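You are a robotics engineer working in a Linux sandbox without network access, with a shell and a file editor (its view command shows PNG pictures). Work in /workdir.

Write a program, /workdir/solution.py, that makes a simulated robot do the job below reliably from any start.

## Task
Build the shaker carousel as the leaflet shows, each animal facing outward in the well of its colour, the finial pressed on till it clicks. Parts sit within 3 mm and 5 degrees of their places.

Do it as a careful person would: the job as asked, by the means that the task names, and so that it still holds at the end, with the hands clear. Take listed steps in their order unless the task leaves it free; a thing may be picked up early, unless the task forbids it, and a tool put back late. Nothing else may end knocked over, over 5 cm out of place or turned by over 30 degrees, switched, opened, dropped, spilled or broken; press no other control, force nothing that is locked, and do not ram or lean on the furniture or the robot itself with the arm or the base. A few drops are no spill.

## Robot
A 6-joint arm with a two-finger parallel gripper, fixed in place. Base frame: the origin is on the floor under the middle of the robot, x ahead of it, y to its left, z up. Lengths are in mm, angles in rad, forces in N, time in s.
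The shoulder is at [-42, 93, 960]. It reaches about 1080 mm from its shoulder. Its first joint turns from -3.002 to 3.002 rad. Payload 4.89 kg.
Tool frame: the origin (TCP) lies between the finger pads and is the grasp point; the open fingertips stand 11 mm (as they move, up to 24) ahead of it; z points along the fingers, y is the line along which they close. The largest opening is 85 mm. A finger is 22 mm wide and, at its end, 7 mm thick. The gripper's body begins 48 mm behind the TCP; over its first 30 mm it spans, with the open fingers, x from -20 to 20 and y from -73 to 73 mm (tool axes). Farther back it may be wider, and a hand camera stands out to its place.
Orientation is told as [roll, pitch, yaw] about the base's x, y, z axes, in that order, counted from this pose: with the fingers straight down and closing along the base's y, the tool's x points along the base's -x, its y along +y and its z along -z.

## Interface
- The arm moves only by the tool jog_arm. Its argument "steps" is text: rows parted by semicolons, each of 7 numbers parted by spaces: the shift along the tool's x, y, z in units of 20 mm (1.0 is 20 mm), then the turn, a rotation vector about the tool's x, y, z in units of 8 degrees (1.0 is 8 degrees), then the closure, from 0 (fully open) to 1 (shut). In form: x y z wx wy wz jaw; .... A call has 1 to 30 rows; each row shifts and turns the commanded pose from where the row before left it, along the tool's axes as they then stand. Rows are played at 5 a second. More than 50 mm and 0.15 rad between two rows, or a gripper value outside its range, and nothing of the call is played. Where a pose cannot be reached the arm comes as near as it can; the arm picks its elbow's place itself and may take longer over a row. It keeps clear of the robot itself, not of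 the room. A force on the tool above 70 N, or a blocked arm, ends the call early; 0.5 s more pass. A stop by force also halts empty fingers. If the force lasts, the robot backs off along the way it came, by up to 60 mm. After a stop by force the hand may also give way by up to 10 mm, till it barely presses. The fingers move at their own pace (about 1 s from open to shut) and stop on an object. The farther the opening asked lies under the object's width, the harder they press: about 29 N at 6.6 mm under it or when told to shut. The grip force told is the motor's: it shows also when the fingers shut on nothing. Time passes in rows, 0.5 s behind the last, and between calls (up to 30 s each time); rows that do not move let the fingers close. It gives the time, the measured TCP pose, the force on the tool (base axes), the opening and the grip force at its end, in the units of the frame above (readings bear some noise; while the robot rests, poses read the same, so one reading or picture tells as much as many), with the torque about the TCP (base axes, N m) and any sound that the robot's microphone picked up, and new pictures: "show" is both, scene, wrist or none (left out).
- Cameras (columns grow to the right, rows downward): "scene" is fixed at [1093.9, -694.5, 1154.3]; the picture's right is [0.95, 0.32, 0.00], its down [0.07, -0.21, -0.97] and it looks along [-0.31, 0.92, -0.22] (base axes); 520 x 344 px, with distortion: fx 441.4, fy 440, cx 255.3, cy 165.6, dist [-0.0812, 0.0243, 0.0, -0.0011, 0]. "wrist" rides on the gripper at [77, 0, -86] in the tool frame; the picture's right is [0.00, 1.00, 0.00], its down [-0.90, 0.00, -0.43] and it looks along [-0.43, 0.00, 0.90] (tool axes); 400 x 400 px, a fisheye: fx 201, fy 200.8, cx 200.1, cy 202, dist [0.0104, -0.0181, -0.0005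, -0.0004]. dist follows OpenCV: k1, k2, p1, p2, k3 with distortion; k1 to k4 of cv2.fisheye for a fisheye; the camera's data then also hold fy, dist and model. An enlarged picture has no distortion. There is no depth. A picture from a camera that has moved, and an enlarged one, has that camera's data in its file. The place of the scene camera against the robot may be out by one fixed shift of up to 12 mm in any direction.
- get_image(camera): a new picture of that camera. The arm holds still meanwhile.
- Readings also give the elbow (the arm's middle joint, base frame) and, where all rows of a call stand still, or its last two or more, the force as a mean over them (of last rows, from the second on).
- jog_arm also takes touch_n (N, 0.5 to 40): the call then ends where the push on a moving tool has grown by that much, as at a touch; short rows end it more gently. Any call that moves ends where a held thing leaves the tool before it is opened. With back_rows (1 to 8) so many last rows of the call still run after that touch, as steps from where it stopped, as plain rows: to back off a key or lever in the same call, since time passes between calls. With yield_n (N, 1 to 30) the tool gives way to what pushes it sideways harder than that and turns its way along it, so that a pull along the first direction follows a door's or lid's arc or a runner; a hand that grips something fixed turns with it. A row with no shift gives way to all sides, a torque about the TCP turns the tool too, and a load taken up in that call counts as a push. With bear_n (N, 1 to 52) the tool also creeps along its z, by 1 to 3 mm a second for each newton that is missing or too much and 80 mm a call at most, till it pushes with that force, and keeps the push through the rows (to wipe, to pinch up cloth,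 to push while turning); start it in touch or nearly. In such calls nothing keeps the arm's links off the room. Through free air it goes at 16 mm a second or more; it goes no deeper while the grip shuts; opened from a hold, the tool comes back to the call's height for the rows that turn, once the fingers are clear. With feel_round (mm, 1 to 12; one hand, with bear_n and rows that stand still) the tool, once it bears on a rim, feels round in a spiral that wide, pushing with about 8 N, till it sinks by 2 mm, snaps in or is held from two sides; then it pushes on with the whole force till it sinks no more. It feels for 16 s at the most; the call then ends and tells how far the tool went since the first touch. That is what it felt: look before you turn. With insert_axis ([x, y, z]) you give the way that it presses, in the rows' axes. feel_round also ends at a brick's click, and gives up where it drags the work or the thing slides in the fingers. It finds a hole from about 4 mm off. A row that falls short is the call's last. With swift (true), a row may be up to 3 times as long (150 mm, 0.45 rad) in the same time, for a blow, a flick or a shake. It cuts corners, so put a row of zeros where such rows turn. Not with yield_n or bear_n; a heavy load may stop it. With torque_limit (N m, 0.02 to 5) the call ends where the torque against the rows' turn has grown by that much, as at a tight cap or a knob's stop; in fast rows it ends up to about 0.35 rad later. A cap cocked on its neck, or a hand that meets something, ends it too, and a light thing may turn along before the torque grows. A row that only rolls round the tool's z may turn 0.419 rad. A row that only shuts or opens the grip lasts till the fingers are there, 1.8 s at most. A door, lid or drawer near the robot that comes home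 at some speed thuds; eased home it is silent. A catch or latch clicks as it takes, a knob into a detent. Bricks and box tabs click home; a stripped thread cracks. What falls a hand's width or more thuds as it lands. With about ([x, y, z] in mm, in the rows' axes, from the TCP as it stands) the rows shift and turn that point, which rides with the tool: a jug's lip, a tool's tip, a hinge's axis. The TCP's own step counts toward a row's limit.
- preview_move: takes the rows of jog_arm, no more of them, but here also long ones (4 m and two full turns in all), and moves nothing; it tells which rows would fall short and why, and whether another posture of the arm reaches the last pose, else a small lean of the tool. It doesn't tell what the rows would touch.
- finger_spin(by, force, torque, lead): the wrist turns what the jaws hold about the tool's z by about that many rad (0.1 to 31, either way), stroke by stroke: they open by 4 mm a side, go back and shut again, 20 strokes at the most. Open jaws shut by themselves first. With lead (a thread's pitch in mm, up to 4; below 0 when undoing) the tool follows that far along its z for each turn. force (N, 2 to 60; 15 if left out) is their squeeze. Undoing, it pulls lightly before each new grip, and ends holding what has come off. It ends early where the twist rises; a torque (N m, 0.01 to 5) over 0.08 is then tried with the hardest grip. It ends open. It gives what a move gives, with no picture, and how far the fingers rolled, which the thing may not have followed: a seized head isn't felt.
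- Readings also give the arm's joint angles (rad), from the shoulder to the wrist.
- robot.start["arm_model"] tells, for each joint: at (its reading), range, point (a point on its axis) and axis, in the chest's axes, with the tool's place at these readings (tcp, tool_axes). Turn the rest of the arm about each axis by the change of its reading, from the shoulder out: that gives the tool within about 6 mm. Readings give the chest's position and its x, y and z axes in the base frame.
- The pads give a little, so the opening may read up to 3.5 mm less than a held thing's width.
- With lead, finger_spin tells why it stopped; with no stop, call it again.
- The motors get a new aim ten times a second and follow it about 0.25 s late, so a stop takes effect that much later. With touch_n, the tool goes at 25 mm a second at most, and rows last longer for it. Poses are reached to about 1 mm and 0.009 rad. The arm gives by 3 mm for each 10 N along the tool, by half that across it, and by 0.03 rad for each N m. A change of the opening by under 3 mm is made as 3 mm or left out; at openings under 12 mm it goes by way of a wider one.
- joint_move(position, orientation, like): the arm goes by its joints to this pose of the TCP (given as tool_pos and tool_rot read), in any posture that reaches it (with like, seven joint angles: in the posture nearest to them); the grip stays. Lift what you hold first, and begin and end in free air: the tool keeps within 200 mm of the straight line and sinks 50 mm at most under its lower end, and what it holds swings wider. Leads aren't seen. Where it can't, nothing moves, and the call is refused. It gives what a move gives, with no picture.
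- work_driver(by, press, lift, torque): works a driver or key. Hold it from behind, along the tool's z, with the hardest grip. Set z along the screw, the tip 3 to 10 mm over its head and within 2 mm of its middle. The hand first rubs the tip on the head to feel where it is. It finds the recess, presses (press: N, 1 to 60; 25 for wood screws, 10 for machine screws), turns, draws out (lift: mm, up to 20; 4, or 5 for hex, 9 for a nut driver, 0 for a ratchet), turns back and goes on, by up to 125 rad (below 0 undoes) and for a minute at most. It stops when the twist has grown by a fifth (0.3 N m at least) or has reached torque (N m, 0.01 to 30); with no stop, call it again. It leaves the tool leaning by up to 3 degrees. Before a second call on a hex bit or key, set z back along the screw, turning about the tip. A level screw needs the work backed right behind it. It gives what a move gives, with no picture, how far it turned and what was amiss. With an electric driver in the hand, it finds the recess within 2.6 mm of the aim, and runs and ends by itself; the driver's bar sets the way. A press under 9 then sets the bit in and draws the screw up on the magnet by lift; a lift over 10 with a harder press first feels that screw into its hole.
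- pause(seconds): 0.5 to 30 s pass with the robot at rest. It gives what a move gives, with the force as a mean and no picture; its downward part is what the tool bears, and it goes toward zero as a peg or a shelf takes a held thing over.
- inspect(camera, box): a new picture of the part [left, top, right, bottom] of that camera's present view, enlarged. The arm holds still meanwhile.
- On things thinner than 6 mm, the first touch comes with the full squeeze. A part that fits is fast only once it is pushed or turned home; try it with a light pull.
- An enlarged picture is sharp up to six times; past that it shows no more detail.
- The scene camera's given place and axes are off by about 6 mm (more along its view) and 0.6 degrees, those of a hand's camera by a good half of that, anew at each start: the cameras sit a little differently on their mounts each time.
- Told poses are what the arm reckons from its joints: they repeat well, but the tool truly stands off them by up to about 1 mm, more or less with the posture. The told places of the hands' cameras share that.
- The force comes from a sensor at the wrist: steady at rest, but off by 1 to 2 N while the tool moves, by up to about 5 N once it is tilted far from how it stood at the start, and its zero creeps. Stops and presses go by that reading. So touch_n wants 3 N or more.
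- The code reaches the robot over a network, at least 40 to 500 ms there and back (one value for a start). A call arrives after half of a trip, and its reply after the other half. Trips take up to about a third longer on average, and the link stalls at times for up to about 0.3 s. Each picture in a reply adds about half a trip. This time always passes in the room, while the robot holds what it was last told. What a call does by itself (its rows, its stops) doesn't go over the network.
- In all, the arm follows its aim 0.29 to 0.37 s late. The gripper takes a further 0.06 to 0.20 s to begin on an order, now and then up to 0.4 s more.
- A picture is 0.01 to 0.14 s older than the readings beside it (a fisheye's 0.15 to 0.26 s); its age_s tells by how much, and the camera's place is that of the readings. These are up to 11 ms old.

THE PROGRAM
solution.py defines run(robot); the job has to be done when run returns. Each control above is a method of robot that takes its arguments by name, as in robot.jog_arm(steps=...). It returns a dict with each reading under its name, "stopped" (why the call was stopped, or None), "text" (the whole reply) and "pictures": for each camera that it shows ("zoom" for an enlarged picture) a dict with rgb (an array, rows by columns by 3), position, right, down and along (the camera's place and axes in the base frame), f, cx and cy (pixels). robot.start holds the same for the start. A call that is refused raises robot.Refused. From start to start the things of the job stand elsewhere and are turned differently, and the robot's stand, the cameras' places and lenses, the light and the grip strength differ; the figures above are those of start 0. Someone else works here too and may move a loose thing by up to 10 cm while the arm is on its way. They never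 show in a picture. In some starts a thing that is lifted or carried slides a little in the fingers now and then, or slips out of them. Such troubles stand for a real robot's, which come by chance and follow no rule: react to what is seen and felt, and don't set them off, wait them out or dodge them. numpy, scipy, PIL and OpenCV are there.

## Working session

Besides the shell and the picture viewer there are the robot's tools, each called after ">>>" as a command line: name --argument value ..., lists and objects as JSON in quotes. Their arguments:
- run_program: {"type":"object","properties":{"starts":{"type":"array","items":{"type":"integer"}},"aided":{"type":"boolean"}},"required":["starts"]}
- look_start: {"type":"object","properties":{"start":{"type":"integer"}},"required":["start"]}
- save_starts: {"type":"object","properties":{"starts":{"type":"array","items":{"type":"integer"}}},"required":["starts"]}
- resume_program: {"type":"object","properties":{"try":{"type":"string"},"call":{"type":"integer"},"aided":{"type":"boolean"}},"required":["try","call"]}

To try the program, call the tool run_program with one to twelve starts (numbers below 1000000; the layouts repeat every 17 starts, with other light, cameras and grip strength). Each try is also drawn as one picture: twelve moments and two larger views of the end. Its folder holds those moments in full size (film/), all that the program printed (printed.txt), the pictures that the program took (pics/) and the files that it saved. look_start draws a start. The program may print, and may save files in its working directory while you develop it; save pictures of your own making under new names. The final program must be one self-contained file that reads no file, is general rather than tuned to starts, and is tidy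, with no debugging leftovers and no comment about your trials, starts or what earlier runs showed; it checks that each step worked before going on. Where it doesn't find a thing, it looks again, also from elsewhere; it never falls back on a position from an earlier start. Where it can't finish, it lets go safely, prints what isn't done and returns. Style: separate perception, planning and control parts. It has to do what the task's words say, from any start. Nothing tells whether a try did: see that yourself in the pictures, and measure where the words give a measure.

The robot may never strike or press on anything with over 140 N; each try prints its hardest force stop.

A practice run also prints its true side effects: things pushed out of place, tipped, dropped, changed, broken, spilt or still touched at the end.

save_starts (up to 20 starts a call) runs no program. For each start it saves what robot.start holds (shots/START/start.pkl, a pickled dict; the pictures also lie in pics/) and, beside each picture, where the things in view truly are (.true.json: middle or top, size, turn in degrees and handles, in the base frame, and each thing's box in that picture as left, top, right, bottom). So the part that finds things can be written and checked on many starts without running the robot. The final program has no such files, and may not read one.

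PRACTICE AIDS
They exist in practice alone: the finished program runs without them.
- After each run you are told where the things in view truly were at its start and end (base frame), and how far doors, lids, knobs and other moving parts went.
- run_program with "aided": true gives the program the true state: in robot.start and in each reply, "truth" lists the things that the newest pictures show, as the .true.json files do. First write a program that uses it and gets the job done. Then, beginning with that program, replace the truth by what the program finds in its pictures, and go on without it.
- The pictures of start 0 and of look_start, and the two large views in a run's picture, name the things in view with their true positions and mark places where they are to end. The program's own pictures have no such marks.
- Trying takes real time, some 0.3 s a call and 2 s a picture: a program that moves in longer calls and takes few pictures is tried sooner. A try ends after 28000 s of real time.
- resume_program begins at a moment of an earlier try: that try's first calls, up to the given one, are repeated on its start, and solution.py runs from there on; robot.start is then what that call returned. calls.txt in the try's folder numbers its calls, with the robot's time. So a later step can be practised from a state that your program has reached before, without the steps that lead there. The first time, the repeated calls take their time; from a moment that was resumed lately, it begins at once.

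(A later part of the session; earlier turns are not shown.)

```bash
cd /workdir; cat dev/p6a_scout.py; cat dev/harness.py
```

```text
# ======================================================================================================
# The job: looking about
# ======================================================================================================

class Scout:
    """Moves the camera about and keeps the record of the bench up to date."""

    SURVEY_HEIGHT = 340.0
    # Round the foot: the hand's yaw and lean, the camera's distance, and the slant of its sight in the hand.
    CALIBRATION_VIEWS = [(2.4, -0.1, 330, 0.45), (1.4, 0.45, 270, 0.35), (0, 0.5, 260, 0.35), (0, -0.3, 380, 0.45),
                         (0, 0, 250, 0.15), (-1.5, 0.45, 270, 0.35), (-2.6, -0.1, 330, 0.45)]

    def __init__(self, pilot, eye, scene):
        self.pilot, self.eye, self.arm = pilot, eye, pilot.arm
        self.planner, self.bench, self.linkage = pilot.planner, pilot.planner.bench, pilot.planner.linkage
        place, along = np.array(scene["position"]), np.array(scene["along"])
        self.bearing = self.linkage.bearing(place + along * (self.bench.height + 90 - place[2]) / along[2])
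        self.sweeps = 0
        self.is_fresh = False           # whether the table was charted since the last part was put in

    def sweep(self):
        """Wide views along the table, both ways from where the scene camera looks, as far as the table goes.
        Each sweep looks from other places than the one before."""
        bench, views = self.bench, []
        self.sweeps += 1
        for way, first in ((1, 0), (-1, 1)):
            for index in range(first, 9):
                bearing = self.bearing + 0.2 * way * index
                place = self.linkage.point(bearing, (820, 690)[(index + self.sweeps) % 2], bench.height)
                tool = frame(place + self.SURVEY_HEIGHT * UP, tool_axes(bearing - np.pi / 2))
                if not self.planner.is_free(tool, round(self.arm.opening), bench.obstacles()):
                    continue
                self.pilot.travel(tool)
                views.append(self.eye.wide())
                if bench.hue is None:
                    bench.hue = commonest_hue(views[0], place, 250)
                if index > 2 and Sight(views[-1], bench.hue, bench.height, []).labels[..., 0].mean() < 0.2:
                    break
        return views

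    def begin(self):
        """Finds the foot, calibrates the camera on it, and finds the other parts."""
        bench = self.bench
        bench.forget(FOOT)
        self.arm.follow([self.planner.aloft(self.arm.aim, bench.height + self.SURVEY_HEIGHT)])
        views = self.sweep()
        bench.draw_chart(views)
        foot = bench.find_disc(FOOT, STANDS + [0, 0, 4, 0, 0, 0])
        if foot is None:
            raise Trouble("the foot is not to be seen")
        bench.poses[FOOT] = foot
        bench.mark_strangers()
        fit = calibrate(self.eye.mount, self.circle_round(foot), foot)
        if fit.support < 0.4:
            self.eye.mount.pose = self.eye.mount.told
            raise Trouble("the views of the foot do not agree")
        bench.poses[FOOT], bench.built, bench.height = fit.pose, [FOOT], fit.pose[2, 3]
        self.take_stock(views)

    def circle_round(self, foot):
        middle, points, views = apply(foot, 20 * UP), self.bench.obstacles(), []
        for yaw, lean, distance, slant in self.CALIBRATION_VIEWS:
            axes = tool_axes(self.linkage.bearing(middle) + yaw, lean)
            back = axes @ [np.sin(slant), 0, -np.cos(slant)]
            choices = (frame(middle + (distance + farther) * back - axes @ self.eye.mount.told[:3, 3], axes)
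                       for farther in (0, 30, 60, -30, -60))
            tool = next((tool for tool in choices if self.planner.is_free(tool, round(self.arm.opening), points)), None)
            if tool is not None:
                self.pilot.travel(tool)
                views.append(self.eye.close_up(apply(foot, FOOT.shape.skin), 15))
        return views

    def take_stock(self, views):
        """Draws the chart anew and finds every loose part whose place is not known."""
        bench, refuted = self.bench, []
        bench.draw_chart(views)
        for part in bench.gone():
            bench.forget(part)
        for _ in range(6):
            bench.guess_places(refuted, self.linkage)
            bench.mark_strangers()
            unseen = [part for part in bench.loose() if part not in bench.views]
            for part in sorted(unseen, key=lambda part: self.linkage.bearing(bench.poses[part][:3, 3])):
                if not self.identify(part):
                    refuted.append((part, place_of(part, bench.poses.pop(part))))
        bench.mark_strangers()
        self.is_fresh = True

    def look_at(self, part, margin, unlike=None):
        """Goes to where a part is seen well, and takes its picture."""
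        tool = self.planner.viewpoint(part, margin, self.arm.aim, self.eye.mount.pose, round(self.arm.opening),
                                      self.pilot.load, unlike)
        if tool is None:
            raise NoWay(f"the {part.name} cannot be looked at")
        self.pilot.travel(tool)
        return self.eye.close_up(self.bench.points([part]), margin)

    def identify(self, part):
        """Takes a close look at a loose part whose place is known roughly; if need be, from a second side.
        Unless it is clearly seen to stand on the table, two looks have to agree."""
        bench, view, guess = self.bench, None, self.bench.poses[part]
        place = place_of(part, guess)
        for margin in (22, 60):
            try:
                view = self.look_at(part, margin, view and view.eye)
                fit = bench.identify(part, place, view)
                if fit and not (fit.support > CLEARLY_SEEN and bench.stands_on_table(fit.pose)):
                    bench.poses[part] = fit.pose
                    fit = bench.cross_check(part, fit.pose, [view, self.look_at(part, 22, view.eye)], place[2])
            except NoWay:
                fit = None
            if fit:
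                bench.poses[part], bench.views[part] = fit.pose, view
                return True
            bench.poses[part] = guess
        return False

    def find_again(self, part, guess):
        """Finds a loose part that the hand has just moved, or else strikes it from the record."""
        self.bench.poses[part] = guess
        if not self.identify(part):
            self.bench.forget(part)

    def confirm(self, part):
        """From above a loose part: is it still there, and nothing new beside it? Sharpens its pose."""
        bench, pose = self.bench, self.bench.poses[part]
        middle = apply(pose, part.shape.middle)
        view = self.eye.close_up(bench.points([part]), 12 if part.is_disc else 55)
        screens, slack = bench.screens(part), bench.slack(pose)
        fit = track(part.shape, [pose], [], view, screens, slack)
        fit.pose = bench.grounded(part, fit.pose, view)
        moved = norm(apply(fit.pose, part.shape.middle) - middle)
        if not bench.believes(fit) or moved > 6:
            bench.forget(part)
            raise Trouble(f"the {part.name} is no longer where it was")
        if moved < 3 and part in bench.views:
            both = refine(part.shape, fit.pose, [view, bench.views[part]], screens, slack, (1.5, 1, 0.8, 0.6, 0.6))
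            fit = both if both.support > SEEN else fit
        bench.poses[part] = fit.pose
        if not self.is_fresh and bench.shows_intruder(view, middle):
            raise Trouble(f"something has come close to the {part.name}")

    def track_load(self, pose, view):
        """The fit of the load close to a pose; it may have twisted between the pads."""
        part = self.pilot.load.part
        fit = track(part.shape, [pose], [], view, (), IN_HAND)
        twisted = [refine(part.shape, guess, [view], (), IN_HAND)
                   for guess in spun(pose, -0.14, -0.07, 0.07, 0.14) if part.folds]
        return best_of([fit, *(other for other in twisted if other.support > fit.support + 0.03)])

    def holds_as_before(self, view):
        """Whether a picture shows the load just where it was last measured in the fingers."""
        load = self.pilot.load
        pose = view.tool @ load.pose
        least = max(self.track_load(pose, view).support - 0.05, 0.75 * load.support)
        return view.support(*view.outline(load.part.shape, pose)[1:]) > least

    def measure_load(self):
        """How the held part sits in the fingers: it may have slid down, or swung about the pads."""
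        load = self.pilot.load
        view = self.eye.close_up(apply(self.arm.pose @ load.pose, load.part.shape.skin), 10)
        pose, pads = view.tool @ load.pose, apply(view.tool, 10 * UP)
        fit = self.track_load(pose, view)
        if fit.support < 0.85 * load.support:
            turned = spun(pose, -0.35, 0, 0.35) if load.part.is_animal else [fit.pose]
            slid = [raised(turned_about(pose, pads, swing * view.tool[:3, 1]), -drop)
                    for pose, swing, drop in product(turned, np.linspace(-0.45, 0.45, 7), (0, 4, 8, 13, 19, 26))]
            found = search(load.part.shape, slid, view, (), 5, IN_HAND * [1, 1, 2, 1, 1, 1], 8)
            fit = best_of([fit, found, self.track_load(found.pose, view)])
        if fit.support < SEEN:
            raise Trouble(f"the {load.part.name} does not sit right in the fingers")
        load.pose, load.support = inverse(view.tool) @ fit.pose, fit.support
        if not load.is_secure:
            raise Trouble(f"the {load.part.name} has slid down in the fingers")

    def measure_built(self, part, view):
        """Measures a part of the stack anew; tells whether it was seen."""
        bench, stances = self.bench, self.bench.stances(part)
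        turned = spun(stances[-1], -0.25, -0.12, 0.12, 0.25) if part in (LARGE_TRAY, SMALL_TRAY) else []
        fit = track(part.shape, stances, turned, view, bench.screens(part) + self.pilot.carried(), ON_CAROUSEL)
        if fit.support > SEEN:
            bench.update(part, fit.pose)
        return fit.support > SEEN

    def search_built(self, part, view, spread):
        """Searches a picture for a disc of the stack, up to so far from its last place and turned any way."""
        bench, steps, kept = self.bench, np.arange(-spread, spread + 1, 40), dict(self.bench.poses)
        guesses = [pose for x, y in product(steps, steps) if np.hypot(x, y) <= spread
                   for pose in standing_poses(part, bench.stances(part)[0][:3, 3] + [x, y, 0])]
        fit = search(part.shape, guesses, view, self.pilot.carried(), 26, tries=6)
        bench.update(part, bench.turn_by_colour(part, fit.pose, view))
        if self.measure_built(part, view):
            return True
        bench.poses = kept
        return False

    def find_carousel(self):
        """Finds the carousel within a hand's length of where it was, and how its trays are turned now."""
        trays = [tray for tray in (LARGE_TRAY, SMALL_TRAY) if tray in self.bench.built]
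        for part, spread in zip(trays or [FOOT], (120, 0)):
            view = None
            for margin in (20, 20 + spread, 20 + spread, 20 + spread):
                view = self.look_at(part, margin, view and view.eye)
                if self.measure_built(part, view) or self.search_built(part, view, spread):
                    break
            else:
                raise Trouble(f"the {part.name} is not to be seen")

    def preview_guide(self, part):
        """Measures a part's guide from the side, if it will not be seen from over the seat."""
        if part.hides_guide and not self.measure_built(part.guide, self.look_at(part.guide, 15)):
            self.find_carousel()

    def sits_right(self, part, view, degrees):
        """Whether a picture shows a built part in its seat and, if an animal, facing outward within so many degrees."""
        bench = self.bench
        if part.is_animal:
            self.measure_built(part.carrier, view)
        seat = bench.seat(part)
        likely = spun(seat, yaw_of(inverse(seat) @ bench.poses[part]))
        fit = track(part.shape, likely, [], view, bench.screens(part), ON_CAROUSEL)
        if fit.support < SEEN:
            return False
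        bench.poses[part], off = fit.pose, inverse(seat) @ fit.pose
        return norm(off[:3, 3]) < 2.8 and not (part.is_animal and abs(np.degrees(yaw_of(off))) > degrees)

    def finds_seated(self, part, degrees):
        """Looks at a built part, from a second side if need be, to see whether it sits right."""
        view = self.look_at(part, 30)
        return self.sits_right(part, view, degrees) or self.sits_right(part, self.look_at(part, 30, view.eye), degrees)

    def review(self):
        """Looks the carousel over. A shaker that is out of its place no longer counts as built."""
        self.find_carousel()
        for part in [*LOWER_SHAKERS, *UPPER_SHAKERS]:
            if part in self.bench.built and not self.finds_seated(part, 4.8):
                self.bench.built.remove(part)


# ---- development harness (not part of the final program) ----
import pickle, time, traceback, sys, os, base64, zlib
_L=dict(log=[],states=[]);_T=open('log.txt','w');_B=[None];_N=[0];_pend=[]
def _say(*a):
    _T.write(f"[{_N[0]:3d} p{len(_L['log'])-1} {time.process_time():4.0f}s] "+' '.join(str(x) for x in a)+'\n');_T.flush()
_print=print
def print(*a):
    e=sys.exc_info()[1]
    if e is not None and not isinstance(e,Trouble):_say('EXC',traceback.format_exc()[-900:]);_print('EXC',repr(e))
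    if e is None:_say('PRINT',*a)
    _print(*a)
def _snap():
    b=_B[0];ld=b.pilot.load
    return dict(poses={p.name:q.copy() for p,q in b.bench.poses.items()},load=ld and (ld.part.name,ld.pose.copy()),built=[p.name for p in b.bench.built],height=b.bench.height)
def _settle():
    while _pend:_pend.pop()['after']=_snap()
class _R:
    def __init__(s,r):s.r=r;s.start=r.start;s.Refused=r.Refused;s.truth=None
    def __getattr__(s,n):
        def f(**k):
            _settle();_N[0]+=1
            out=getattr(s.r,n)(**k);s.truth=out.get('truth')
            if n!='inspect':
                o=' '.join(f'{a}={b}' for a,b in k.items() if a not in('steps','insert_axis'))
                extra=[l for l in out['text'].split('\n') if l.split(':')[0] not in('time_s','tool_pos','tool_rot','force','wrist_torque','grip_width','gripper_force','joint angles','elbow','chest position','chest axes','truth','mean force',"joints allow a turn about the tool's z of")]
                _say(n,k.get('steps','').count(';')+1,o or '',out['tool_pos'],'F',out['force'],'w',out['grip_width'],' | '.join(extra).replace('the force on the tool changed by as much as was asked','TOUCH').replace("; the commanded pose now lies on the row's line, as far along as the tool got",' (line)').replace('; the commanded pose is now the measured one',' (meas)').replace('the tool went since the first touch','went')[:300])
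            return out
        return f
_pic=Eye.picture
def _picture(s,box):
    v=_pic(s,box);fr=sys._getframe(2);tag=fr.f_code.co_name+':'+getattr(fr.f_locals.get('part') or getattr(fr.f_locals.get('load'),'part',None),'name','')
    e=dict(tag=tag,jpg=cv2.imencode('.jpg',v.rgb,[1,97,cv2.IMWRITE_JPEG_SAMPLING_FACTOR,cv2.IMWRITE_JPEG_SAMPLING_FACTOR_444])[1],f=v.focal,c=v.centre,tool=v.tool,opening=v.opening,truth=s.robot.truth,call=_N[0],before=_snap())
    v.index=len(_L['log']);_L['log'].append(e);_pend.append(e);_say('picture',tag);return v
Eye.picture=_picture
_depth=[0]
def _wrapfit(name):
    f=globals()[name]
    def g(shape,pose,*a,**k):
        _depth[0]+=1
        try:r=f(shape,pose,*a,**k)
        finally:_depth[0]-=1
        if not _depth[0]:
            p0=min(pose,key=lambda q:norm((q-r.pose)[:3].ravel()*np.tile([30,30,30,1],3))) if isinstance(pose,list) else pose;d=inverse(p0)@r.pose
            _say('  ',name,sys._getframe(1).f_code.co_name,getattr(sys._getframe(1).f_locals.get('part'),'name',''),f'sup {r.support:.2f} at',r.pose[:3,3].round(1),'d',(r.pose[:3,3]-p0[:3,3]).round(1),'rot',np.degrees(turn_vector(d[:3,:3])).round(1))
        return r
    globals()[name]=g
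_wrapfit('track');_wrapfit('refine');_wrapfit('search')
_tr=Planner.transfer
def _transfer(s,part,*a):
    t=_tr(s,part,*a)
    _say('transfer',part.name,t and (f'lean {np.degrees(np.arccos(np.clip(-t.grasp[2,2],-1,1))):.0f} dir {np.degrees(azimuth(t.grasp[:3,1]))-90:.0f} open {t.opening}',t.grasp[:3,3].round(1).tolist()));return t
Planner.transfer=_transfer
_ti=Trouble.__init__
def _tinit(s,*a):_say('TROUBLE',*a);Exception.__init__(s,*a)
Trouble.__init__=_tinit
_add=Builder.add
def _add2(s,part):
    _say('=== add',part.name);b=s.bench
    _L['states'].append(dict(_snap(),call=_N[0],part=part.name,aim=s.arm.aim,closure=s.arm.closure,strangers=b.strangers,hue=b.hue,views={p.name:v.index for p,v in b.views.items()},sights=[x.view.index for x in b.chart.sights]))
    return _add(s,part)
Builder.add=_add2
_sr=Scout.sits_right
def _sr2(s,part,view,deg):
    r=_sr(s,part,view,deg);off=inverse(s.bench.seat(part))@s.bench.poses[part]
    _say('  CHECK',part.name,r,off[:3,3].round(1),np.degrees([tilt_of(off),yaw_of(off)]).round(1));return r
Scout.sits_right=_sr2
RESUME=None
def _restore(b,robot):
    D=pickle.loads(base64.b64decode(_BLOB));S=[x for x in D['states'] if x['call']==RESUME[1]][0];P={p.name:p for p in PARTS}
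    b.eye.mount.told,b.eye.mount.pose=D['told'],D['cal'];_L['log']+=D['log'];_N[0]=S['call']
    def V(i):
        e=D['log'][i];v=View(dict(rgb=cv2.imdecode(e['jpg'],1),f=e['f'],cx=e['c'][0],cy=e['c'][1]),e['tool'],b.eye.mount,e['opening']);v.index=i;return v
    n=b.bench;n.height,n.hue=S['height'],S['hue'];n.draw_chart([V(i) for i in S['sights']]);n.strangers=S['strangers']
    n.poses={P[k]:q for k,q in S['poses'].items()};n.built=[P[k] for k in S['built']];n.views={P[k]:V(i) for k,i in S['views'].items()}
    b.arm.aim,b.arm.closure=S['aim'],S['closure']
_run=run;_bi=Builder.__init__
def _binit(s,r):
    _bi(s,r);_B[0]=s
    if RESUME:_restore(s,r)
Builder.__init__=_binit
def run(robot):
    r=_R(robot)
    if RESUME:
        D=pickle.loads(base64.b64decode(_BLOB));r.start=dict(D['start'],**{k:v for k,v in robot.start.items() if k!='pictures'});r.start['pictures']=D['pictures']
    try:_run(r)
    except Exception:print(traceback.format_exc()[-500:])
    b=_B[0];_settle();_L.update(told=b.eye.mount.told,cal=b.eye.mount.pose,truth=r.start.get('truth'),start={k:v for k,v in r.start.items() if k!='pictures'},pictures={c:{k:v for k,v in p.items() if k!='rgb'} for c,p in r.start['pictures'].items()},end=_snap())
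    pickle.dump(_L,open('log.pkl','wb'))
```

```bash
cd /workdir; cat dev/p6b_builder.py
```

```text
# ======================================================================================================
# The job: building
# ======================================================================================================

class Builder:
    """Takes the parts one after another and puts them in their places."""

    HOVER = 18.0                        # over its pin or well, where a load is measured for the last time
    PATIENCE = 10                       # attempts at one part after which the job is given up

    def __init__(self, robot):
        self.bench, self.arm = Bench(USUAL_TABLE_HEIGHT), Arm(robot)
        self.planner = Planner(Linkage(robot.start), self.bench)
        self.pilot, self.eye = Pilot(self.arm, self.planner), Eye(robot, self.arm)
        self.scout = Scout(self.pilot, self.eye, robot.start["pictures"]["scene"])

    def headroom(self, tool, top):
        """How far the hand must rise from a pose to be clear above a height."""
        return top + 15 - apply(tool, hand(round(self.arm.opening)).skin)[:, 2].min()

    def pick(self, part, transfer):
        arm, bench = self.arm, self.bench
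        arm.set_opening(transfer.opening)
        tool, top = bench.poses[part] @ transfer.grasp, bench.points([part])[:, 2].max()
        lookout = raised(tool, self.headroom(tool, max(top, bench.height + 100)))
        self.pilot.travel(self.planner.aloft(lookout, 0))
        self.scout.confirm(part)
        tool = bench.poses[part] @ transfer.grasp
        if not (arm.follow([raised(tool, self.headroom(tool, top))], speed=100)
                and arm.follow([tool], speed=25, touch_n=6)):
            bench.forget(part)
            self.planner.failures.append(tool)
            raise Trouble(f"the fingers met something at the {part.name}")
        arm.set_opening(0)
        pose = bench.poses[part]
        load = Load(part, inverse(arm.pose) @ pose, transfer.opening, shifted(arm.pose, -place_of(part, pose)))
        bench.forget(part)
        if not arm.is_holding:
            self.planner.failures.append(tool)
            raise Trouble(f"the fingers did not close on the {part.name}")
        self.pilot.load = load
        lifted = arm.follow([raised(arm.aim, 30)], speed=50, rest=1)
        if not lifted:
            self.pilot.check_load()
        self.scout.measure_load()
        if not lifted:
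            raise Trouble(f"the {part.name} did not come up smoothly")

    def goal_for_load(self, *targets):
        """The best goal of the first of these targets where the load can be put as it is held."""
        load = self.pilot.load
        roll = self.planner.linkage.solve(self.arm.aim).roll
        for target in targets:
            goal, _ = self.planner.best_goal(load.part, Transfer(inverse(load.pose), load.opening), target, roll)
            if goal is not None:
                return goal
        raise Trouble(f"the {load.part.name} cannot be put there as it is held")

    def line_up(self):
        """Brings the load just over its seat and measures both. Returns the tool's pose for seating it, or
        None if the carousel is not as it was."""
        arm, bench, load, part = self.arm, self.bench, self.pilot.load, self.pilot.load.part
        if self.planner.in_the_way(part):
            raise Trouble(f"something is in the way of the {part.name}")
        twist = inverse(bench.seat(part)) @ self.goal_for_load(self.planner.seat_of(part))
        seated = bench.seat(part) @ twist @ inverse(load.pose)
        camera_below_seat = (bench.seat(part) - seated @ self.eye.mount.pose)[2, 3]
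        self.pilot.travel(raised(seated, max(part.lead_in + self.HOVER, camera_below_seat)))
        around = apply(bench.seat(part), (95 if part.guide is FOOT else 50) * circle(12) @ np.eye(3)[:2])
        view = self.eye.close_up(np.vstack([apply(arm.pose @ load.pose, part.shape.skin), around]), 8)
        if not self.scout.holds_as_before(view):
            self.scout.measure_load()
        if not (part.hides_guide or self.scout.measure_built(part.guide, view)):
            return None
        return bench.seat(part) @ twist @ inverse(load.pose)

    def lower(self, seated):
        """Lowers the load gently towards its seat, till it touches something; tells whether it got there."""
        arm, part = self.arm, self.pilot.load.part
        home = -0.5 if part.is_animal else -2.5
        for height, speed in ((part.lead_in + 4, 25), (max(part.lead_in - 4, home), 5), (3, 15), (home, 5)):
            way = seated[2, 3] + height - arm.aim[2, 3]
            if way < 0 and not arm.follow([raised(arm.aim, way)], speed=speed, touch_n=3.5 if speed < 10 else 4.5):
                self.pilot.check_load()
                break
        return arm.pose[2, 3] - seated[2, 3] < (4.5 if part is FINIAL else 2.8)

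    def insert(self, seated, feel):
        """Puts the load on its pin or into its well, feeling for it if it catches; tells whether it went in."""
        arm, part = self.arm, self.pilot.load.part
        arm.follow([raised(seated, arm.aim[2, 3] - seated[2, 3])], speed=25, touch_n=5)
        if self.lower(seated) or self.lower(seated):
            return True
        if part is FINIAL:
            return self.probe(seated)
        arm.feel_for_hole(feel)
        return self.lower(seated)

    def probe(self, seated):
        """Tries the finial a little to each side of its pin; felt round for, it would swing in the fingers."""
        for aside, ahead in ((0, 1.6), (0, -1.6), (1.6, 0), (-1.6, 0), (0, 3.2), (0, -3.2)):
            beside = shifted(seated, seated[:3, :3] @ [0, aside, ahead] * [1, 1, 0])
            self.arm.follow([raised(self.arm.aim, 4)], [raised(beside, FINIAL.lead_in + 4)], speed=25)
            if self.lower(beside):
                return True
        return False

    def press_finial(self):
        """Presses the finial, which sits on its pin, from above with the shut fingers."""
        arm, top = self.arm, apply(self.bench.poses[FINIAL], FINIAL.shape.height * UP)
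        tool = frame(top + fingertip(0) * UP, tool_axes(self.planner.linkage.bearing(top) - np.pi / 2))
        arm.set_opening(0)
        self.pilot.travel(raised(tool, 20))
        arm.follow([raised(tool, -18)], speed=8, touch_n=40)
        arm.follow([raised(tool, 30)], speed=50)
        arm.set_opening(60)
        if not arm.has_heard_click:
            raise Trouble("the finial has not clicked")

    def let_go(self):
        """Opens the fingers and rises clear of the part."""
        arm, bench, load = self.arm, self.bench, self.pilot.load
        bench.poses[load.part], self.pilot.load = arm.pose @ load.pose, None
        arm.set_opening(load.opening)
        rise = self.headroom(arm.aim, bench.points([load.part])[:, 2].max())
        arm.follow([raised(arm.aim, rise)], speed=60, rest=1)

    def check(self, part):
        """Counts a part as built if it sits right: beyond doubt from above, or else as seen from the side."""
        bench, scout = self.bench, self.scout
        bench.built.append(part)
        seen = part is not FINIAL and scout.sits_right(part, self.eye.close_up(bench.points([part]), 30), 1.2)
        if not (seen or scout.finds_seated(part, 3.0)):
            bench.built.remove(part)
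            raise Trouble(f"the {part.name} does not sit right")

    def set_down(self):
        """Stands the load on a free place of the table, or else lays it down as it lay before."""
        arm, load = self.arm, self.pilot.load
        goal = self.goal_for_load(*(self.planner.parking_for(load.part, arm.pose[:3, 3], attitude)
                                    for attitude in (np.eye(4), load.taken_at @ load.pose)))
        self.pilot.travel(raised(goal @ inverse(load.pose), 40))
        try:
            self.scout.measure_load()
        except Trouble as trouble:
            print(f"Setting it down as it is: {trouble}.")
        tool = goal @ inverse(load.pose)
        if arm.follow([raised(tool, 25)], [raised(tool, 5)], speed=25, touch_n=4):
            arm.follow([raised(tool, -6)], speed=6, touch_n=4)
        self.pilot.check_load()
        self.let_go()
        self.scout.find_again(load.part, goal)

    def park(self, part):
        """Takes a part to a free place, upright if it can be; tells whether there was a way to."""
        pose = self.bench.poses[part]
        place = place_of(part, pose)
        for attitude in (np.eye(4), shifted(pose, -place)):
            transfer = self.planner.transfer(part, self.planner.parking_for(part, place, attitude))
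            if transfer:
                self.pick(part, transfer)
                self.set_down()
                return True
        return False

    def shove(self, part):
        """Pushes a part along the table with the shut fingers; tells whether there was a way to."""
        arm, pose, ends = self.arm, self.bench.poses[part], self.planner.shove(part)
        if ends is None:
            return False
        *way_in, above = retreat(ends[0])
        arm.set_opening(0)
        self.pilot.travel(above)
        if arm.follow(way_in[::-1], ends[:1], speed=25, touch_n=5) and arm.follow(ends[1:], speed=20, touch_n=8):
            pose = shifted(pose, 0.8 * (ends[1] - ends[0])[:3, 3])
        else:
            self.planner.failures.append(ends[0])
        arm.follow(retreat(arm.aim), speed=50, rest=1)
        arm.set_opening(40)
        self.scout.find_again(part, pose)
        return True

    def move_aside(self, part):
        """Gets a part into the open, if need be after the things that keep the hand from it.
        What is built is taken down only if nothing else helps."""
        for _ in STEPS:
            if self.park(part):
                return
            blockers = self.planner.blockers(part)
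            if not any(self.park(other) for other in blockers if other in self.bench.loose()):
                if self.shove(part):
                    return
                if not any(self.park(other) for other in blockers if other in self.bench.built):
                    break
        raise Trouble(f"the {part.name} cannot be taken")

    def add(self, part):
        """Puts a part in its place, or does what that needs first."""
        planner = self.planner
        if planner.in_the_way(part):
            return self.move_aside(planner.in_the_way(part)[0])
        transfer = planner.transfer(part, planner.seat_of(part))
        if transfer is None:
            return self.move_aside(part)
        self.scout.preview_guide(part)
        self.pick(part, transfer)
        self.arm.has_heard_click = False
        for feel in (4, 6, 8):
            seated = self.line_up()
            if seated is None:
                self.scout.find_carousel()
            elif self.insert(seated, feel):
                break
            else:
                self.arm.follow([raised(self.arm.aim, part.lead_in + self.HOVER)], speed=25)
                self.pilot.check_load()
                self.scout.preview_guide(part)
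        else:
            raise Trouble(f"the {part.name} does not go in")
        if part is FINIAL and not self.arm.has_heard_click:
            self.arm.follow([raised(self.arm.aim, -12)], speed=5, touch_n=30)
        self.let_go()
        self.check(part)
        self.scout.is_fresh = False

    def free_hand(self):
        """After a setback: stands what is held on the table, or opens the fingers and rises."""
        if self.pilot.load and self.arm.is_holding:
            return self.set_down()
        self.pilot.load = None
        self.arm.set_opening(max(self.arm.opening + 12 * self.arm.is_holding, 40))
        self.arm.follow([raised(self.arm.aim, max(self.headroom(self.arm.aim, self.bench.height + 110), 0))], speed=80)

    def recover(self, trouble):
        """Frees the hand and looks at everything again."""
        self.free_hand()
        if self.bench.built:
            if isinstance(trouble, Mishap):
                self.scout.review()
                self.bench.views.clear()
            self.scout.take_stock(self.scout.sweep())

    def to_do(self):
        return [part for part in PARTS if part not in self.bench.built]

    def advance(self):
        """Does the next step of the job; tells whether the job is done."""
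        part = next(iter(self.to_do()), None)
        if part is FOOT:
            self.scout.begin()
        elif part in self.bench.loose() and not self.bench.missing():
            self.add(part)
        elif part:
            self.scout.take_stock(self.scout.sweep())
            if part not in self.bench.poses:
                raise Trouble(f"the {part.name} is not to be seen")
            self.add(part)
        elif not self.arm.has_heard_click:
            self.press_finial()
        else:
            self.scout.review()
            return not self.to_do()
        return False

    def build(self):
        """Works through the steps, trying again after setbacks; tells whether the job is done."""
        attempts, trouble = Counter(), None
        while attempts[len(self.to_do())] < self.PATIENCE:
            attempts[len(self.to_do())] += 1
            try:
                if trouble:
                    self.recover(trouble)
                    trouble = None
                if self.advance():
                    return True
            except Exception as error:
                print(f"Setback: {error}.")
                trouble = trouble if isinstance(trouble, Mishap) else error
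        return False

    def withdraw(self):
        """Leaves the hand empty, open and high above the table."""
        try:
            if self.pilot.load:
                self.free_hand()
        except Trouble:
            self.arm.follow([raised(self.arm.aim, -300)], speed=25, touch_n=4)
        self.arm.set_opening(self.pilot.load.opening if self.pilot.load else FULL_OPENING)
        self.arm.follow([self.planner.aloft(self.arm.aim, self.bench.height + 400)], speed=100)


def run(robot):
    builder = Builder(robot)
    done = builder.build()
    builder.withdraw()
    if done:
        print("The carousel is built and the finial has clicked.")
    else:
        left = [f"the {part.name}" for part in builder.to_do()] or ["the finial's click and the last check"]
        print(f"Not done: {', '.join(left)}.")
```

```bash
cd /workdir; cat dev/p3c_bench.py; cat tmp/h8.py; cat tmp/f1.py; cat dev/sm; cat dev/acc.py
```

```text
# ======================================================================================================
# Perception: which part is where
# ======================================================================================================

def colour_gap(colour, paint):
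    """How unlike a colour is to a paint, both as shares of the table's colour; up to about 2 is alike."""
    seen, known = hue(150 * np.array([colour, paint]))
    shade = np.log(np.mean(colour) / np.mean(paint)) / 0.2
    return np.hypot(norm((seen - known) / ([0.08, 0.035] + 0.12 * np.abs(known))), shade)


def misfit(blob, part):
    """How unlike a blob of the chart is to a part."""
    wider, taller = blob.radius - 3 - norm(part.shape.skin[0]), blob.height - 18 - part.shape.height
    return colour_gap(blob.colour, part.colour) + min(np.hypot(wider / 4, taller / 20), 2.5)


def lying_poses(part, position, rolls, headings):
    """Poses of a part that lies on its side with its middle over a position."""
    shape, poses = part.shape, []
    centre = shape.skin.mean(0)
    for roll in np.arange(rolls) * 2 * np.pi / rolls:
        choices = [turn([0, np.pi / 2 + pitch, 0]) @ turn(roll * UP) for pitch in np.linspace(-0.5, 0.5, 41)]
        axes = min(choices, key=lambda axes: ((centre - shape.skin) @ axes[2]).max())
        origin = -axes @ shape.middle * [1, 1, 0] - UP * (shape.skin @ axes[2]).min()
        poses += [standing(position, yaw) @ frame(origin, axes) for yaw in np.arange(headings) * 2 * np.pi / headings]
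    return poses


def place_of(part, pose):
    """The point under a part's middle, on the level on which it rests."""
    return np.append(apply(pose, part.shape.middle)[:2], apply(pose, part.shape.sole)[:, 2].min())


def standing_poses(part, position):
    count = {0: 1, 1: 24}.get(part.folds, 8)
    return [standing(position, 2 * np.pi / max(part.folds, 1) * index / count) for index in range(count)]


def perched_poses(part, position):
    """Poses of a part that stands with one side on something low, as on a well's rim."""
    return [turned_about(pose, position + 18 * heading(side), 0.17 * heading(side + np.pi / 2))
            for pose, side in product(standing_poses(part, position), np.arange(6) * np.pi / 3)]


def propped_poses(part, position):
    """Poses of a disc that has fallen on other things."""
    radius, turns = part.shape.radius, standing_poses(part, position)
    return [raised(pose, height) for pose, height in product(turns, (35, 70))] + [
        raised(turned_about(pose, position, tilt * heading(side)), radius * np.sin(tilt))
        for pose, tilt, side in product(turns[::2], (0.15, 0.3, 0.5, 0.75), np.arange(10) * np.pi / 5)]


def is_upright(pose):
    return tilt_of(pose) < 0.3


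USUAL_TABLE_HEIGHT = 740.0              # a first guess; the foot shows the true height


class Bench:
    """What is known of the table and of the things on it."""

    def __init__(self, height):
        self.height, self.hue, self.chart = height, None, None
        self.poses = {}                 # of every part that has been found, and is not in the hand
        self.views = {}                 # the close look on which a loose part's pose rests
        self.last_seen = {}             # where a part was before it went missing
        self.built = []
        self.strangers = np.zeros((0, 3))

    def screens(self, *but):
        return [(part.shape, pose) for part, pose in self.poses.items() if part not in but]

    def points(self, parts):
        return np.vstack([np.zeros((0, 3))] + [apply(self.poses[part], part.shape.skin) for part in parts])

    def obstacles(self, *but):
        return np.vstack([self.strangers, self.points(part for part in self.poses if part not in but)])

    def leeway(self):
        """Points as high as each loose part, wherever someone may have moved it since it was seen."""
        points = [np.zeros((0, 3))]
        for part in self.loose():
            pose, top = self.poses[part], self.points([part])[:, 2].max()
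            rings = [r * circle(int(r / 3)) for r in np.arange(10, 110 + part.shape.reach / 2, 20)]
            points.append(np.insert(np.vstack(rings) + place_of(part, pose)[:2], 2, top, axis=1))
        return np.vstack(points)

    def ground(self, part):
        """The level on which a loose part rests."""
        level = place_of(part, self.poses[part])[2]
        return level if level > self.height + 4 else self.height

    def stands_on_table(self, pose):
        return is_upright(pose) and pose[2, 3] < self.height + 2

    def slack(self, pose):
        """How a loose thing may differ from a guess of its pose."""
        return STANDS if self.stands_on_table(pose) else FALLEN

    def believes(self, fit):
        """Whether a loose part's outline fits well enough; a fallen one shows more edges that are faint."""
        return fit.support > (SEEN if self.stands_on_table(fit.pose) else GLIMPSED)

    def forget(self, part):
        if part in self.poses:
            self.last_seen[part] = self.poses.pop(part)[:3, 3]
        self.views.pop(part, None)
        self.built = [other for other in self.built if other is not part]

    def loose(self):
        return [part for part in self.poses if part not in self.built]

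    def is_astray(self, part):
        """Whether a loose part rests on the carousel, but not in its seat."""
        place = self.poses[part][:3, 3]
        seated = part.carrier in self.built and norm(place - self.seat(part)[:3, 3]) < 8
        return (not seated and self.ground(part) > self.height
                and norm((place_of(part, self.poses[part]) - self.poses[FOOT][:3, 3])[:2]) < LARGE_TRAY.shape.radius)

    def over(self, part):
        """The other parts that a part would meet on its way straight up."""
        own = self.points([part])
        footprint = cKDTree(own[:, :2])

        def overhangs(points):
            distances, nearest = footprint.query(points[:, :2], distance_upper_bound=1.5)
            return np.sum(points[distances < 1.5, 2] > own[nearest[distances < 1.5], 2] + 12) > 3

        return [other for other in self.poses if other not in (part, FOOT) and (other.is_animal or other.is_disc)
                and overhangs(self.points([other]))]

    def missing(self):
        return [part for part in STEPS if part not in self.poses]

    def gone(self):
        """The loose parts in whose places the chart shows bare table."""
        def is_gone(part):
            middle = apply(self.poses[part], part.shape.middle)
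            radius = norm(part.shape.skin[0]) - 4 if is_upright(self.poses[part]) else 6
            return self.chart.bare[self.chart.within(middle, radius)].mean() > 0.15

        return list(filter(is_gone, self.loose()))

    def riders(self, part):
        """The built parts that rest on a part, directly or not."""
        return [rider for other in self.built if other.carrier is part for rider in [other, *self.riders(other)]]

    def stances(self, part):
        """How a part of the stack may stand: level or, as the small tray may under a one-sided load, tipped."""
        upright = standing(self.poses[FOOT][:3, 3] + part.storey * UP, yaw_of(self.poses[part]))
        load = sum((rider.seat[:3, 3] for rider in self.built if rider.carrier is part), np.zeros(3))
        axis = np.cross(UP, upright[:3, :3] @ load)
        if part is SMALL_TRAY and norm(axis) > 30:
            return [upright, turned_about(upright, apply(upright, -17 * UP), 0.06 * unit(axis))]
        return [upright]

    def update(self, part, pose):
        """A part of the stack has been measured anew: its axis is the carousel's, and what it bears goes with it."""
        if tilt_of(pose) < 0.03:
            shift = (pose[:3, 3] - self.poses[FOOT][:3, 3]) * [1, 1, 0]
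            self.poses.update({other: shifted(self.poses[other], shift) for other in self.built})
        motion = pose @ inverse(self.poses[part])
        for other in [part, *self.riders(part)]:
            self.poses[other] = motion @ self.poses[other]

    def seat(self, part):
        """Where a part belongs. Both trays and the canopy are turned alike, as on the leaflet."""
        pose = self.poses[part.carrier] @ part.seat
        if part in (SMALL_TRAY, CANOPY):
            pose = pose @ standing((0, 0, 0), yaw_of(self.poses[LARGE_TRAY]) - yaw_of(pose))
        return pose

    def draw_chart(self, views):
        carousel = [(part.shape, self.poses[part]) for part in self.built if len(self.built) > 1]
        self.chart = Chart([Sight(view, self.hue, self.height, carousel) for view in views], self.height)

    def hue_gaps(self, hues, paint):
        """How unlike these hues are to a paint's; up to about 2 is alike."""
        known = hue(150 * np.array(paint))
        return norm((hues - self.hue - known) / ([0.14, 0.06] + 0.3 * np.abs(known)))

    def hue_gap(self, view, points, paint):
        return self.hue_gaps(np.median(hue(view.colours(points)), 0), paint)

    def wears_its_colour(self, part, pose, view):
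        """Whether the part's own colour is seen where it is thought to be."""
        points = apply(pose, part.shape.skin)
        points = points[view.shows(points, [(part.shape, raised(pose, -0.5)), *self.screens(part)])]
        return len(points) > 10 and (part.is_disc or self.hue_gap(view, points, part.colour) < 2.5)

    def turn_by_colour(self, part, pose, view):
        """Of the turns in which a disc's edges look the same, the one that its colours show."""
        def mismatch(turned):
            places = apply(turned, [place for place, _ in part.spots])
            seen = view.shows(places, self.screens(part, *self.riders(part)))
            gaps = [min(self.hue_gap(view, place + 3 * circle(6) @ np.eye(3)[:2], paint), 5)
                    for place, (_, paint) in zip(places, part.spots)]
            return np.sum(seen * gaps)

        return min((pose @ standing((0, 0, 0), 2 * np.pi * index / part.folds) for index in range(part.folds)),
                   key=mismatch) if part.spots else pose

    def find_disc(self, part, slack=STANDS):
        """The pose of a disc that best fits a round patch of the chart, or None."""
        fits = []
        for place, radius in self.chart.peaks(self.unexplained(6, DECKS), 50):
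            if abs(radius - part.shape.radius) < 30:
                rim = place + part.shape.radius * circle(24) @ np.eye(3)[:2]
                view = max((sight.view for sight in self.chart.sights),
                           key=lambda view: view.shows(rim).sum() - norm(view.eye - place) / 100)
                fit = search(part.shape, standing_poses(part, place), view, reach=30, slack=slack, tries=3)
                if fit.support > SEEN:
                    fit.pose[2, 3] = self.height
                    fits.append(Fit(self.turn_by_colour(part, fit.pose, view), fit.support))
        return best_of(fits).pose if fits else None

    def unexplained(self, margin, parts=PARTS):
        """The taken cells of the chart that none of these parts is known to account for."""
        cells, points = self.chart.taken.copy(), self.points(part for part in parts if part in self.poses)
        if len(points):
            cells[cells] = cKDTree(points[:, :2]).query(self.chart.places[cells][:, :2])[0] > margin
        return cells

    def disc_leads(self, part):
        """Poses near which a disc may be, the likeliest first."""
        found = self.find_disc(part)
        leads = [] if found is None else [found]
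        if part in self.last_seen:
            patches = self.chart.peaks(self.unexplained(6, DECKS), 0.45 * part.shape.radius)
            leads += [standing(place) for place, _ in patches if norm((place - self.last_seen[part])[:2]) < 250]
        return leads + ([self.seat(part)] if part.carrier in self.built else [])

    def small_blobs(self):
        cells = self.unexplained(6)
        cells &= ~ndimage.binary_dilation(ndimage.binary_opening(cells, iterations=22), iterations=8)
        return [self.chart.blob(*peak) for peak in self.chart.peaks(cells, 7)]

    def traces(self, part, disc):
        """Places on a disc where the chart's pictures show a part's colour in place of the disc's, and how clearly."""
        pose, steps = self.poses[disc], np.arange(-disc.shape.radius, disc.shape.radius, 5)
        grid = np.dstack(np.meshgrid(steps, steps, [DECKS[disc]]))
        places = apply(pose, grid)
        points = places.reshape(-1, 3) + min(part.shape.height / 2, 14) * UP
        alike, seen = np.zeros((2, len(points)))
        for view in (sight.view for sight in self.chart.sights):
            shown, hues = view.shows(points, self.screens()), hue(view.colours(points))
            behind, gaps = view.at_height(view.project(points), places[0, 0, 2]), self.hue_gaps(hues, part.colour)
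            novel = gaps < self.hue_gaps(hues, disc.colour)
            for spot, paint in disc.spots:
                novel &= (norm(behind - apply(pose, spot)) > 30) | (self.hue_gaps(hues, paint) > gaps + 1)
            alike, seen = alike + shown * novel * np.exp(-gaps ** 2 / 4), seen + shown
        scores = ndimage.gaussian_filter((alike / (seen + 1)).reshape(grid.shape[:2]), 1.2)
        peaks = (scores == ndimage.maximum_filter(scores, 9)) & (scores > 0.15) & (norm(grid) < disc.shape.radius)
        return zip(places[peaks], scores[peaks])

    def leads(self, parts):
        """Places where small parts may be, each with how badly it fits them: the chart's blobs and, for a part
        that has gone missing, the traces on discs and its own seat."""
        leads = [(blob.position, {part: misfit(blob, part) for part in parts}) for blob in self.small_blobs()]
        for part in filter(self.last_seen.__contains__, parts):
            for disc in filter(self.poses.__contains__, DECKS):
                leads += [(place, {part: 6.5 - 6 * score}) for place, score in self.traces(part, disc)]
            if part.carrier in self.built:
                leads.append((self.seat(part)[:3, 3], {part: 5.0}))
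        return leads

    def guess_places(self, refuted, linkage):
        """Puts missing parts on record where they are likeliest to be, for a close look to bear out.
        Refuted lists each part and place that has proved wrong."""
        def is_open(part, place):
            return linkage.radius(place) < 1100 and all(norm(place - at) > 20 for other, at in refuted if other is part)

        def cost(part, place, misfits):
            distance = norm((place - self.last_seen.get(part, place))[:2])
            return min(misfits.get(part, 9) + np.clip(distance / 100 - 1, 0, 3), 9) if is_open(part, place) else 9

        for disc in [part for part in self.missing() if part.is_disc]:
            pose = next((pose for pose in self.disc_leads(disc) if is_open(disc, pose[:3, 3])), None)
            if pose is not None:
                self.poses[disc] = pose
        parts = [part for part in self.missing() if not part.is_disc]
        leads = self.leads(parts) if parts else []
        costs = np.reshape([cost(part, *lead) for part, lead in product(parts, leads)], (len(parts), len(leads)))
        for row, column in zip(*linear_sum_assignment(costs)):
            if costs[row, column] < 9:
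                self.poses[parts[row]] = standing(leads[column][0])

    def mark_strangers(self):
        """Whatever else stands on the table becomes an obstacle, as tall as it may be."""
        cells = ndimage.binary_opening(self.unexplained(16), iterations=5)
        places = self.chart.places[::4, ::4][cells[::4, ::4]]
        tops = self.chart.tops(places, 280)
        self.strangers = np.vstack([places[tops >= z] + z * UP for z in range(0, 280, 10)])

    def shows_intruder(self, view, place):
        """Whether a picture shows something on the table, close to a place, that is not on record."""
        cells = self.chart.within(place, 95) & ndimage.binary_erosion(self.chart.table, iterations=8)
        places = self.chart.places[cells]
        unknown = Sight(view, self.hue, self.height, self.screens()).at(places)[1] > 0
        if len(self.strangers):
            unknown &= cKDTree(unit(self.strangers - view.eye)).query(unit(places - view.eye))[0] > 0.06
        cells[cells] = unknown
        return ndimage.binary_erosion(cells, iterations=6).any()

    def grounded(self, part, pose, view):
        """One picture tells little of distance: moves a pose along the line of sight till it rests on the table."""
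        gap, ray = self.height - place_of(part, pose)[2], apply(pose, part.shape.middle) - view.eye
        return shifted(pose, ray * gap / ray[2]) if abs(gap) < 6 and not is_upright(pose) else pose

    def identify(self, part, place, view):
        """The fit of a loose part near a place, standing or fallen, from a close look; or None."""
        screens, guesses = self.screens(part), standing_poses(part, place)
        fit = search(part.shape, guesses, view, screens, 18, self.slack(guesses[0]))
        if part.is_disc and fit.support < CLEARLY_SEEN:
            fit = best_of([fit, search(part.shape, propped_poses(part, place), view, screens, 35, PROPPED, 10)])
        elif fit.support < CLEARLY_SEEN or part is FINIAL:
            guesses = lying_poses(part, place, 10 if part.is_animal else 1, 20 if part.is_animal else 36)
            guesses += perched_poses(part, place) if place[2] > self.height + 4 else []
            fallen = search(part.shape, guesses, view, screens, 15 + part.shape.height / 4, FALLEN, 10)
            rolled = [refine(part.shape, pose, [view], screens, FALLEN, (3, 2, 1.5, 1, 0.8, 0.6, 0.6))
                      for pose in spun(fallen.pose, *np.arange(24) * np.pi / 12) if part.is_animal]
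            fit = best_of([fit, fallen, *rolled])
        if self.believes(fit) and self.wears_its_colour(part, fit.pose, view):
            return Fit(self.turn_by_colour(part, self.grounded(part, fit.pose, view), view), fit.support)
        return None

    def cross_check(self, part, pose, views, ground):
        """The fit, not below the ground, on which two close looks agree; or None."""
        screens = self.screens(part)
        fit = refine(part.shape, pose, views, screens, self.slack(pose) * [1, 1, 2, 1, 1, 1],
                     (5, 4, 3, 2, 1.5, 1, 0.8, 0.6, 0.6))
        agreed = self.believes(fit) and all(self.wears_its_colour(part, fit.pose, view) for view in views)
        return fit if agreed and place_of(part, fit.pose)[2] > ground - 6 else None
import sys;sys.path.insert(0,'/workdir/tmp')
from f1 import *
def park(P,b,part):
    pose=b.poses[part];place=place_of(part,pose)
    for att in (np.eye(4),shifted(pose,-place)):
        T=P.parking_for(part,place,att);t=P.transfer(part,T)
        if t:
            g=P.best_goal(part,t,T,0)[0];b.forget(part);b.poses[part]=g;print('   parks',part.name,g[:3,3].round());return True
for run,name,n,unb in (('027_start214','finial',0,'black cat'),('027_start217','finial',0,'green owl'),('027_start213','finial',0,'red dog'),('024_start47','thick column',1,0),('024_start44','thick column',1,0),('024_start35','purple owl',1,0)):
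    D,S,b,P=state(run,name,n);part=PN[unb or name]
    if unb:b.built.remove(part)
    print(run,part.name,'astray',b.is_astray(part),[o.name for o in b.over(part)]);t=time.time()
    for k in range(18):
        if park(P,b,part):break
        B=P.blockers(part);print('  blockers',[o.name for o in B],round(time.time()-t))
        if not any(park(P,b,o) for o in B if o in b.loose()):
            if P.shove(part):print('  shove');break
            if not any(park(P,b,o) for o in B if o in b.built):print('  FAIL');break
import sys;sys.path.insert(0,'/workdir/dev')
from d import *
def state(run,part,n=0):
    D=load(run);S=[x for x in D['states'] if x['part']==part][n]
    b=Bench(S['height']);b.hue=S['hue'];b.draw_chart([D['views'][i] for i in S['sights']]);b.strangers=S['strangers']
    b.poses={PN[k]:q for k,q in S['poses'].items()};b.built=[PN[k] for k in S['built']]
    return D,S,b,Planner(Linkage(D['start']),b)
if __name__=='__main__':
    D,S,b,P=state('013','finial')
    p=b.poses[FINIAL];print(p,np.degrees(tilt_of(p)),P.linkage.radius(p[:3,3]),P.linkage.radius(b.poses[FOOT][:3,3]))
    G=P.grasps(FINIAL);print(len(G))
    around=P.surroundings(None,FINIAL)
    for c,g in G[:30]:
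        t=p@g
        print(round(c,2),'lean',np.degrees(np.arccos(-g[2,2])).round(),'slant',np.degrees(np.arccos(-t[2,2])).round(),g[:3,3],P.clearances(t,38,around[0]),P.crowding(t,38,*around,60),P.best_goal(FINIAL,Transfer(g,38),P.seat_of(FINIAL),0)[1])
#!/bin/bash
# sm prefix : setbacks of a batch
for f in /workdir/runs/$1*/log.txt; do echo "$(basename $(dirname $f)): $(grep -E "TROUBLE|DROP|EXC|PRINT" $f | sed -e 's/^\[ *\([0-9]*\) p[0-9]* *[0-9]*s\]/\1/' -e 's/TROUBLE the //' -e 's/ \+/ /g' -e 's/has slipped out of the fingers/slipped/' -e 's/PRINT The carousel is built.*/DONE/' | cut -c1-${2:-70} | tr '\n' ';' | cut -c1-900)"; done
import sys,glob,pickle,re,numpy as np
LOW=['white hen','pink pig','orange fox','blue rabbit','brown bear','green owl','black cat'];UPP=['yellow hen','purple owl','red dog','teal bear']
w=lambda a:(a+180)%360-180
rows={n:[] for n in LOW+UPP+['small tray','canopy']};offs={}
for f in sorted(sum([glob.glob(f'/workdir/runs/{p}*/log.pkl') for p in sys.argv[1:]],[])):
    D=pickle.load(open(f,'rb'));txt=open(f.replace('pkl','txt')).read()
    if 'is built' not in txt:continue
    last={}
    for e in D['log'][-16:]:
        for t in e['truth'] or []:last[t['name'],t['centre'][2]>860]=t
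    L,S=last['large tray',False],last['small tray',True]
    for names,T,up in((LOW,L,False),(UPP,S,True)):
        for i,n in enumerate(names):
            t=last.get((n.split()[1]+' shaker',up))
            if t is None:continue
            m=re.findall(rf'CHECK {n} True \[.*?\] \[ *([-\d.]+) +([-\d.]+) *\]',txt)
            err=w(t['yaw']-T['yaw']-360/len(names)*i);rows[n].append((err,float(m[-1][1]),float(m[0][1])))
            if abs(err)>3.2:print(f[14:27],n,round(err,1),[x[1] for x in m])
    rows['small tray'].append((w(S['yaw']-L['yaw']),0,0))
    if('striped roof',True) in last:rows['canopy'].append(((last['striped roof',True]['yaw']-L['yaw']+22.5)%45-22.5,0,0))
    F=np.array(last['carousel foot',False]['centre'][:2])
    for k,t in last.items():
        if 'shaker' not in k[0] and np.hypot(*(np.array(t['centre'][:2])-F))<30:offs.setdefault(k[0],[]).append((np.hypot(*(np.array(t['centre'][:2])-F)),t['centre'][2],t['tilt']))
for n,r in rows.items():
    r=np.array(r)
    if len(r):print(f'{n:12s} n{len(r)} true mean {r[:,0].mean():4.1f} sd {r[:,0].std():3.1f} max {np.abs(r[:,0]).max():3.1f} | meas-true {np.mean(r[:,1]-r[:,0]):4.1f} sd {np.std(r[:,1]-r[:,0]):3.1f} | first-true {np.mean(r[:,2]-r[:,0]):4.1f} sd {np.std(r[:,2]-r[:,0]):3.1f}')
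for n,r in offs.items():r=np.array(r);print(n,len(r),'off',r[:,0].max().round(1),'z',r[:,1].min(),r[:,1].max(),'tilt',r[:,2].max())
```

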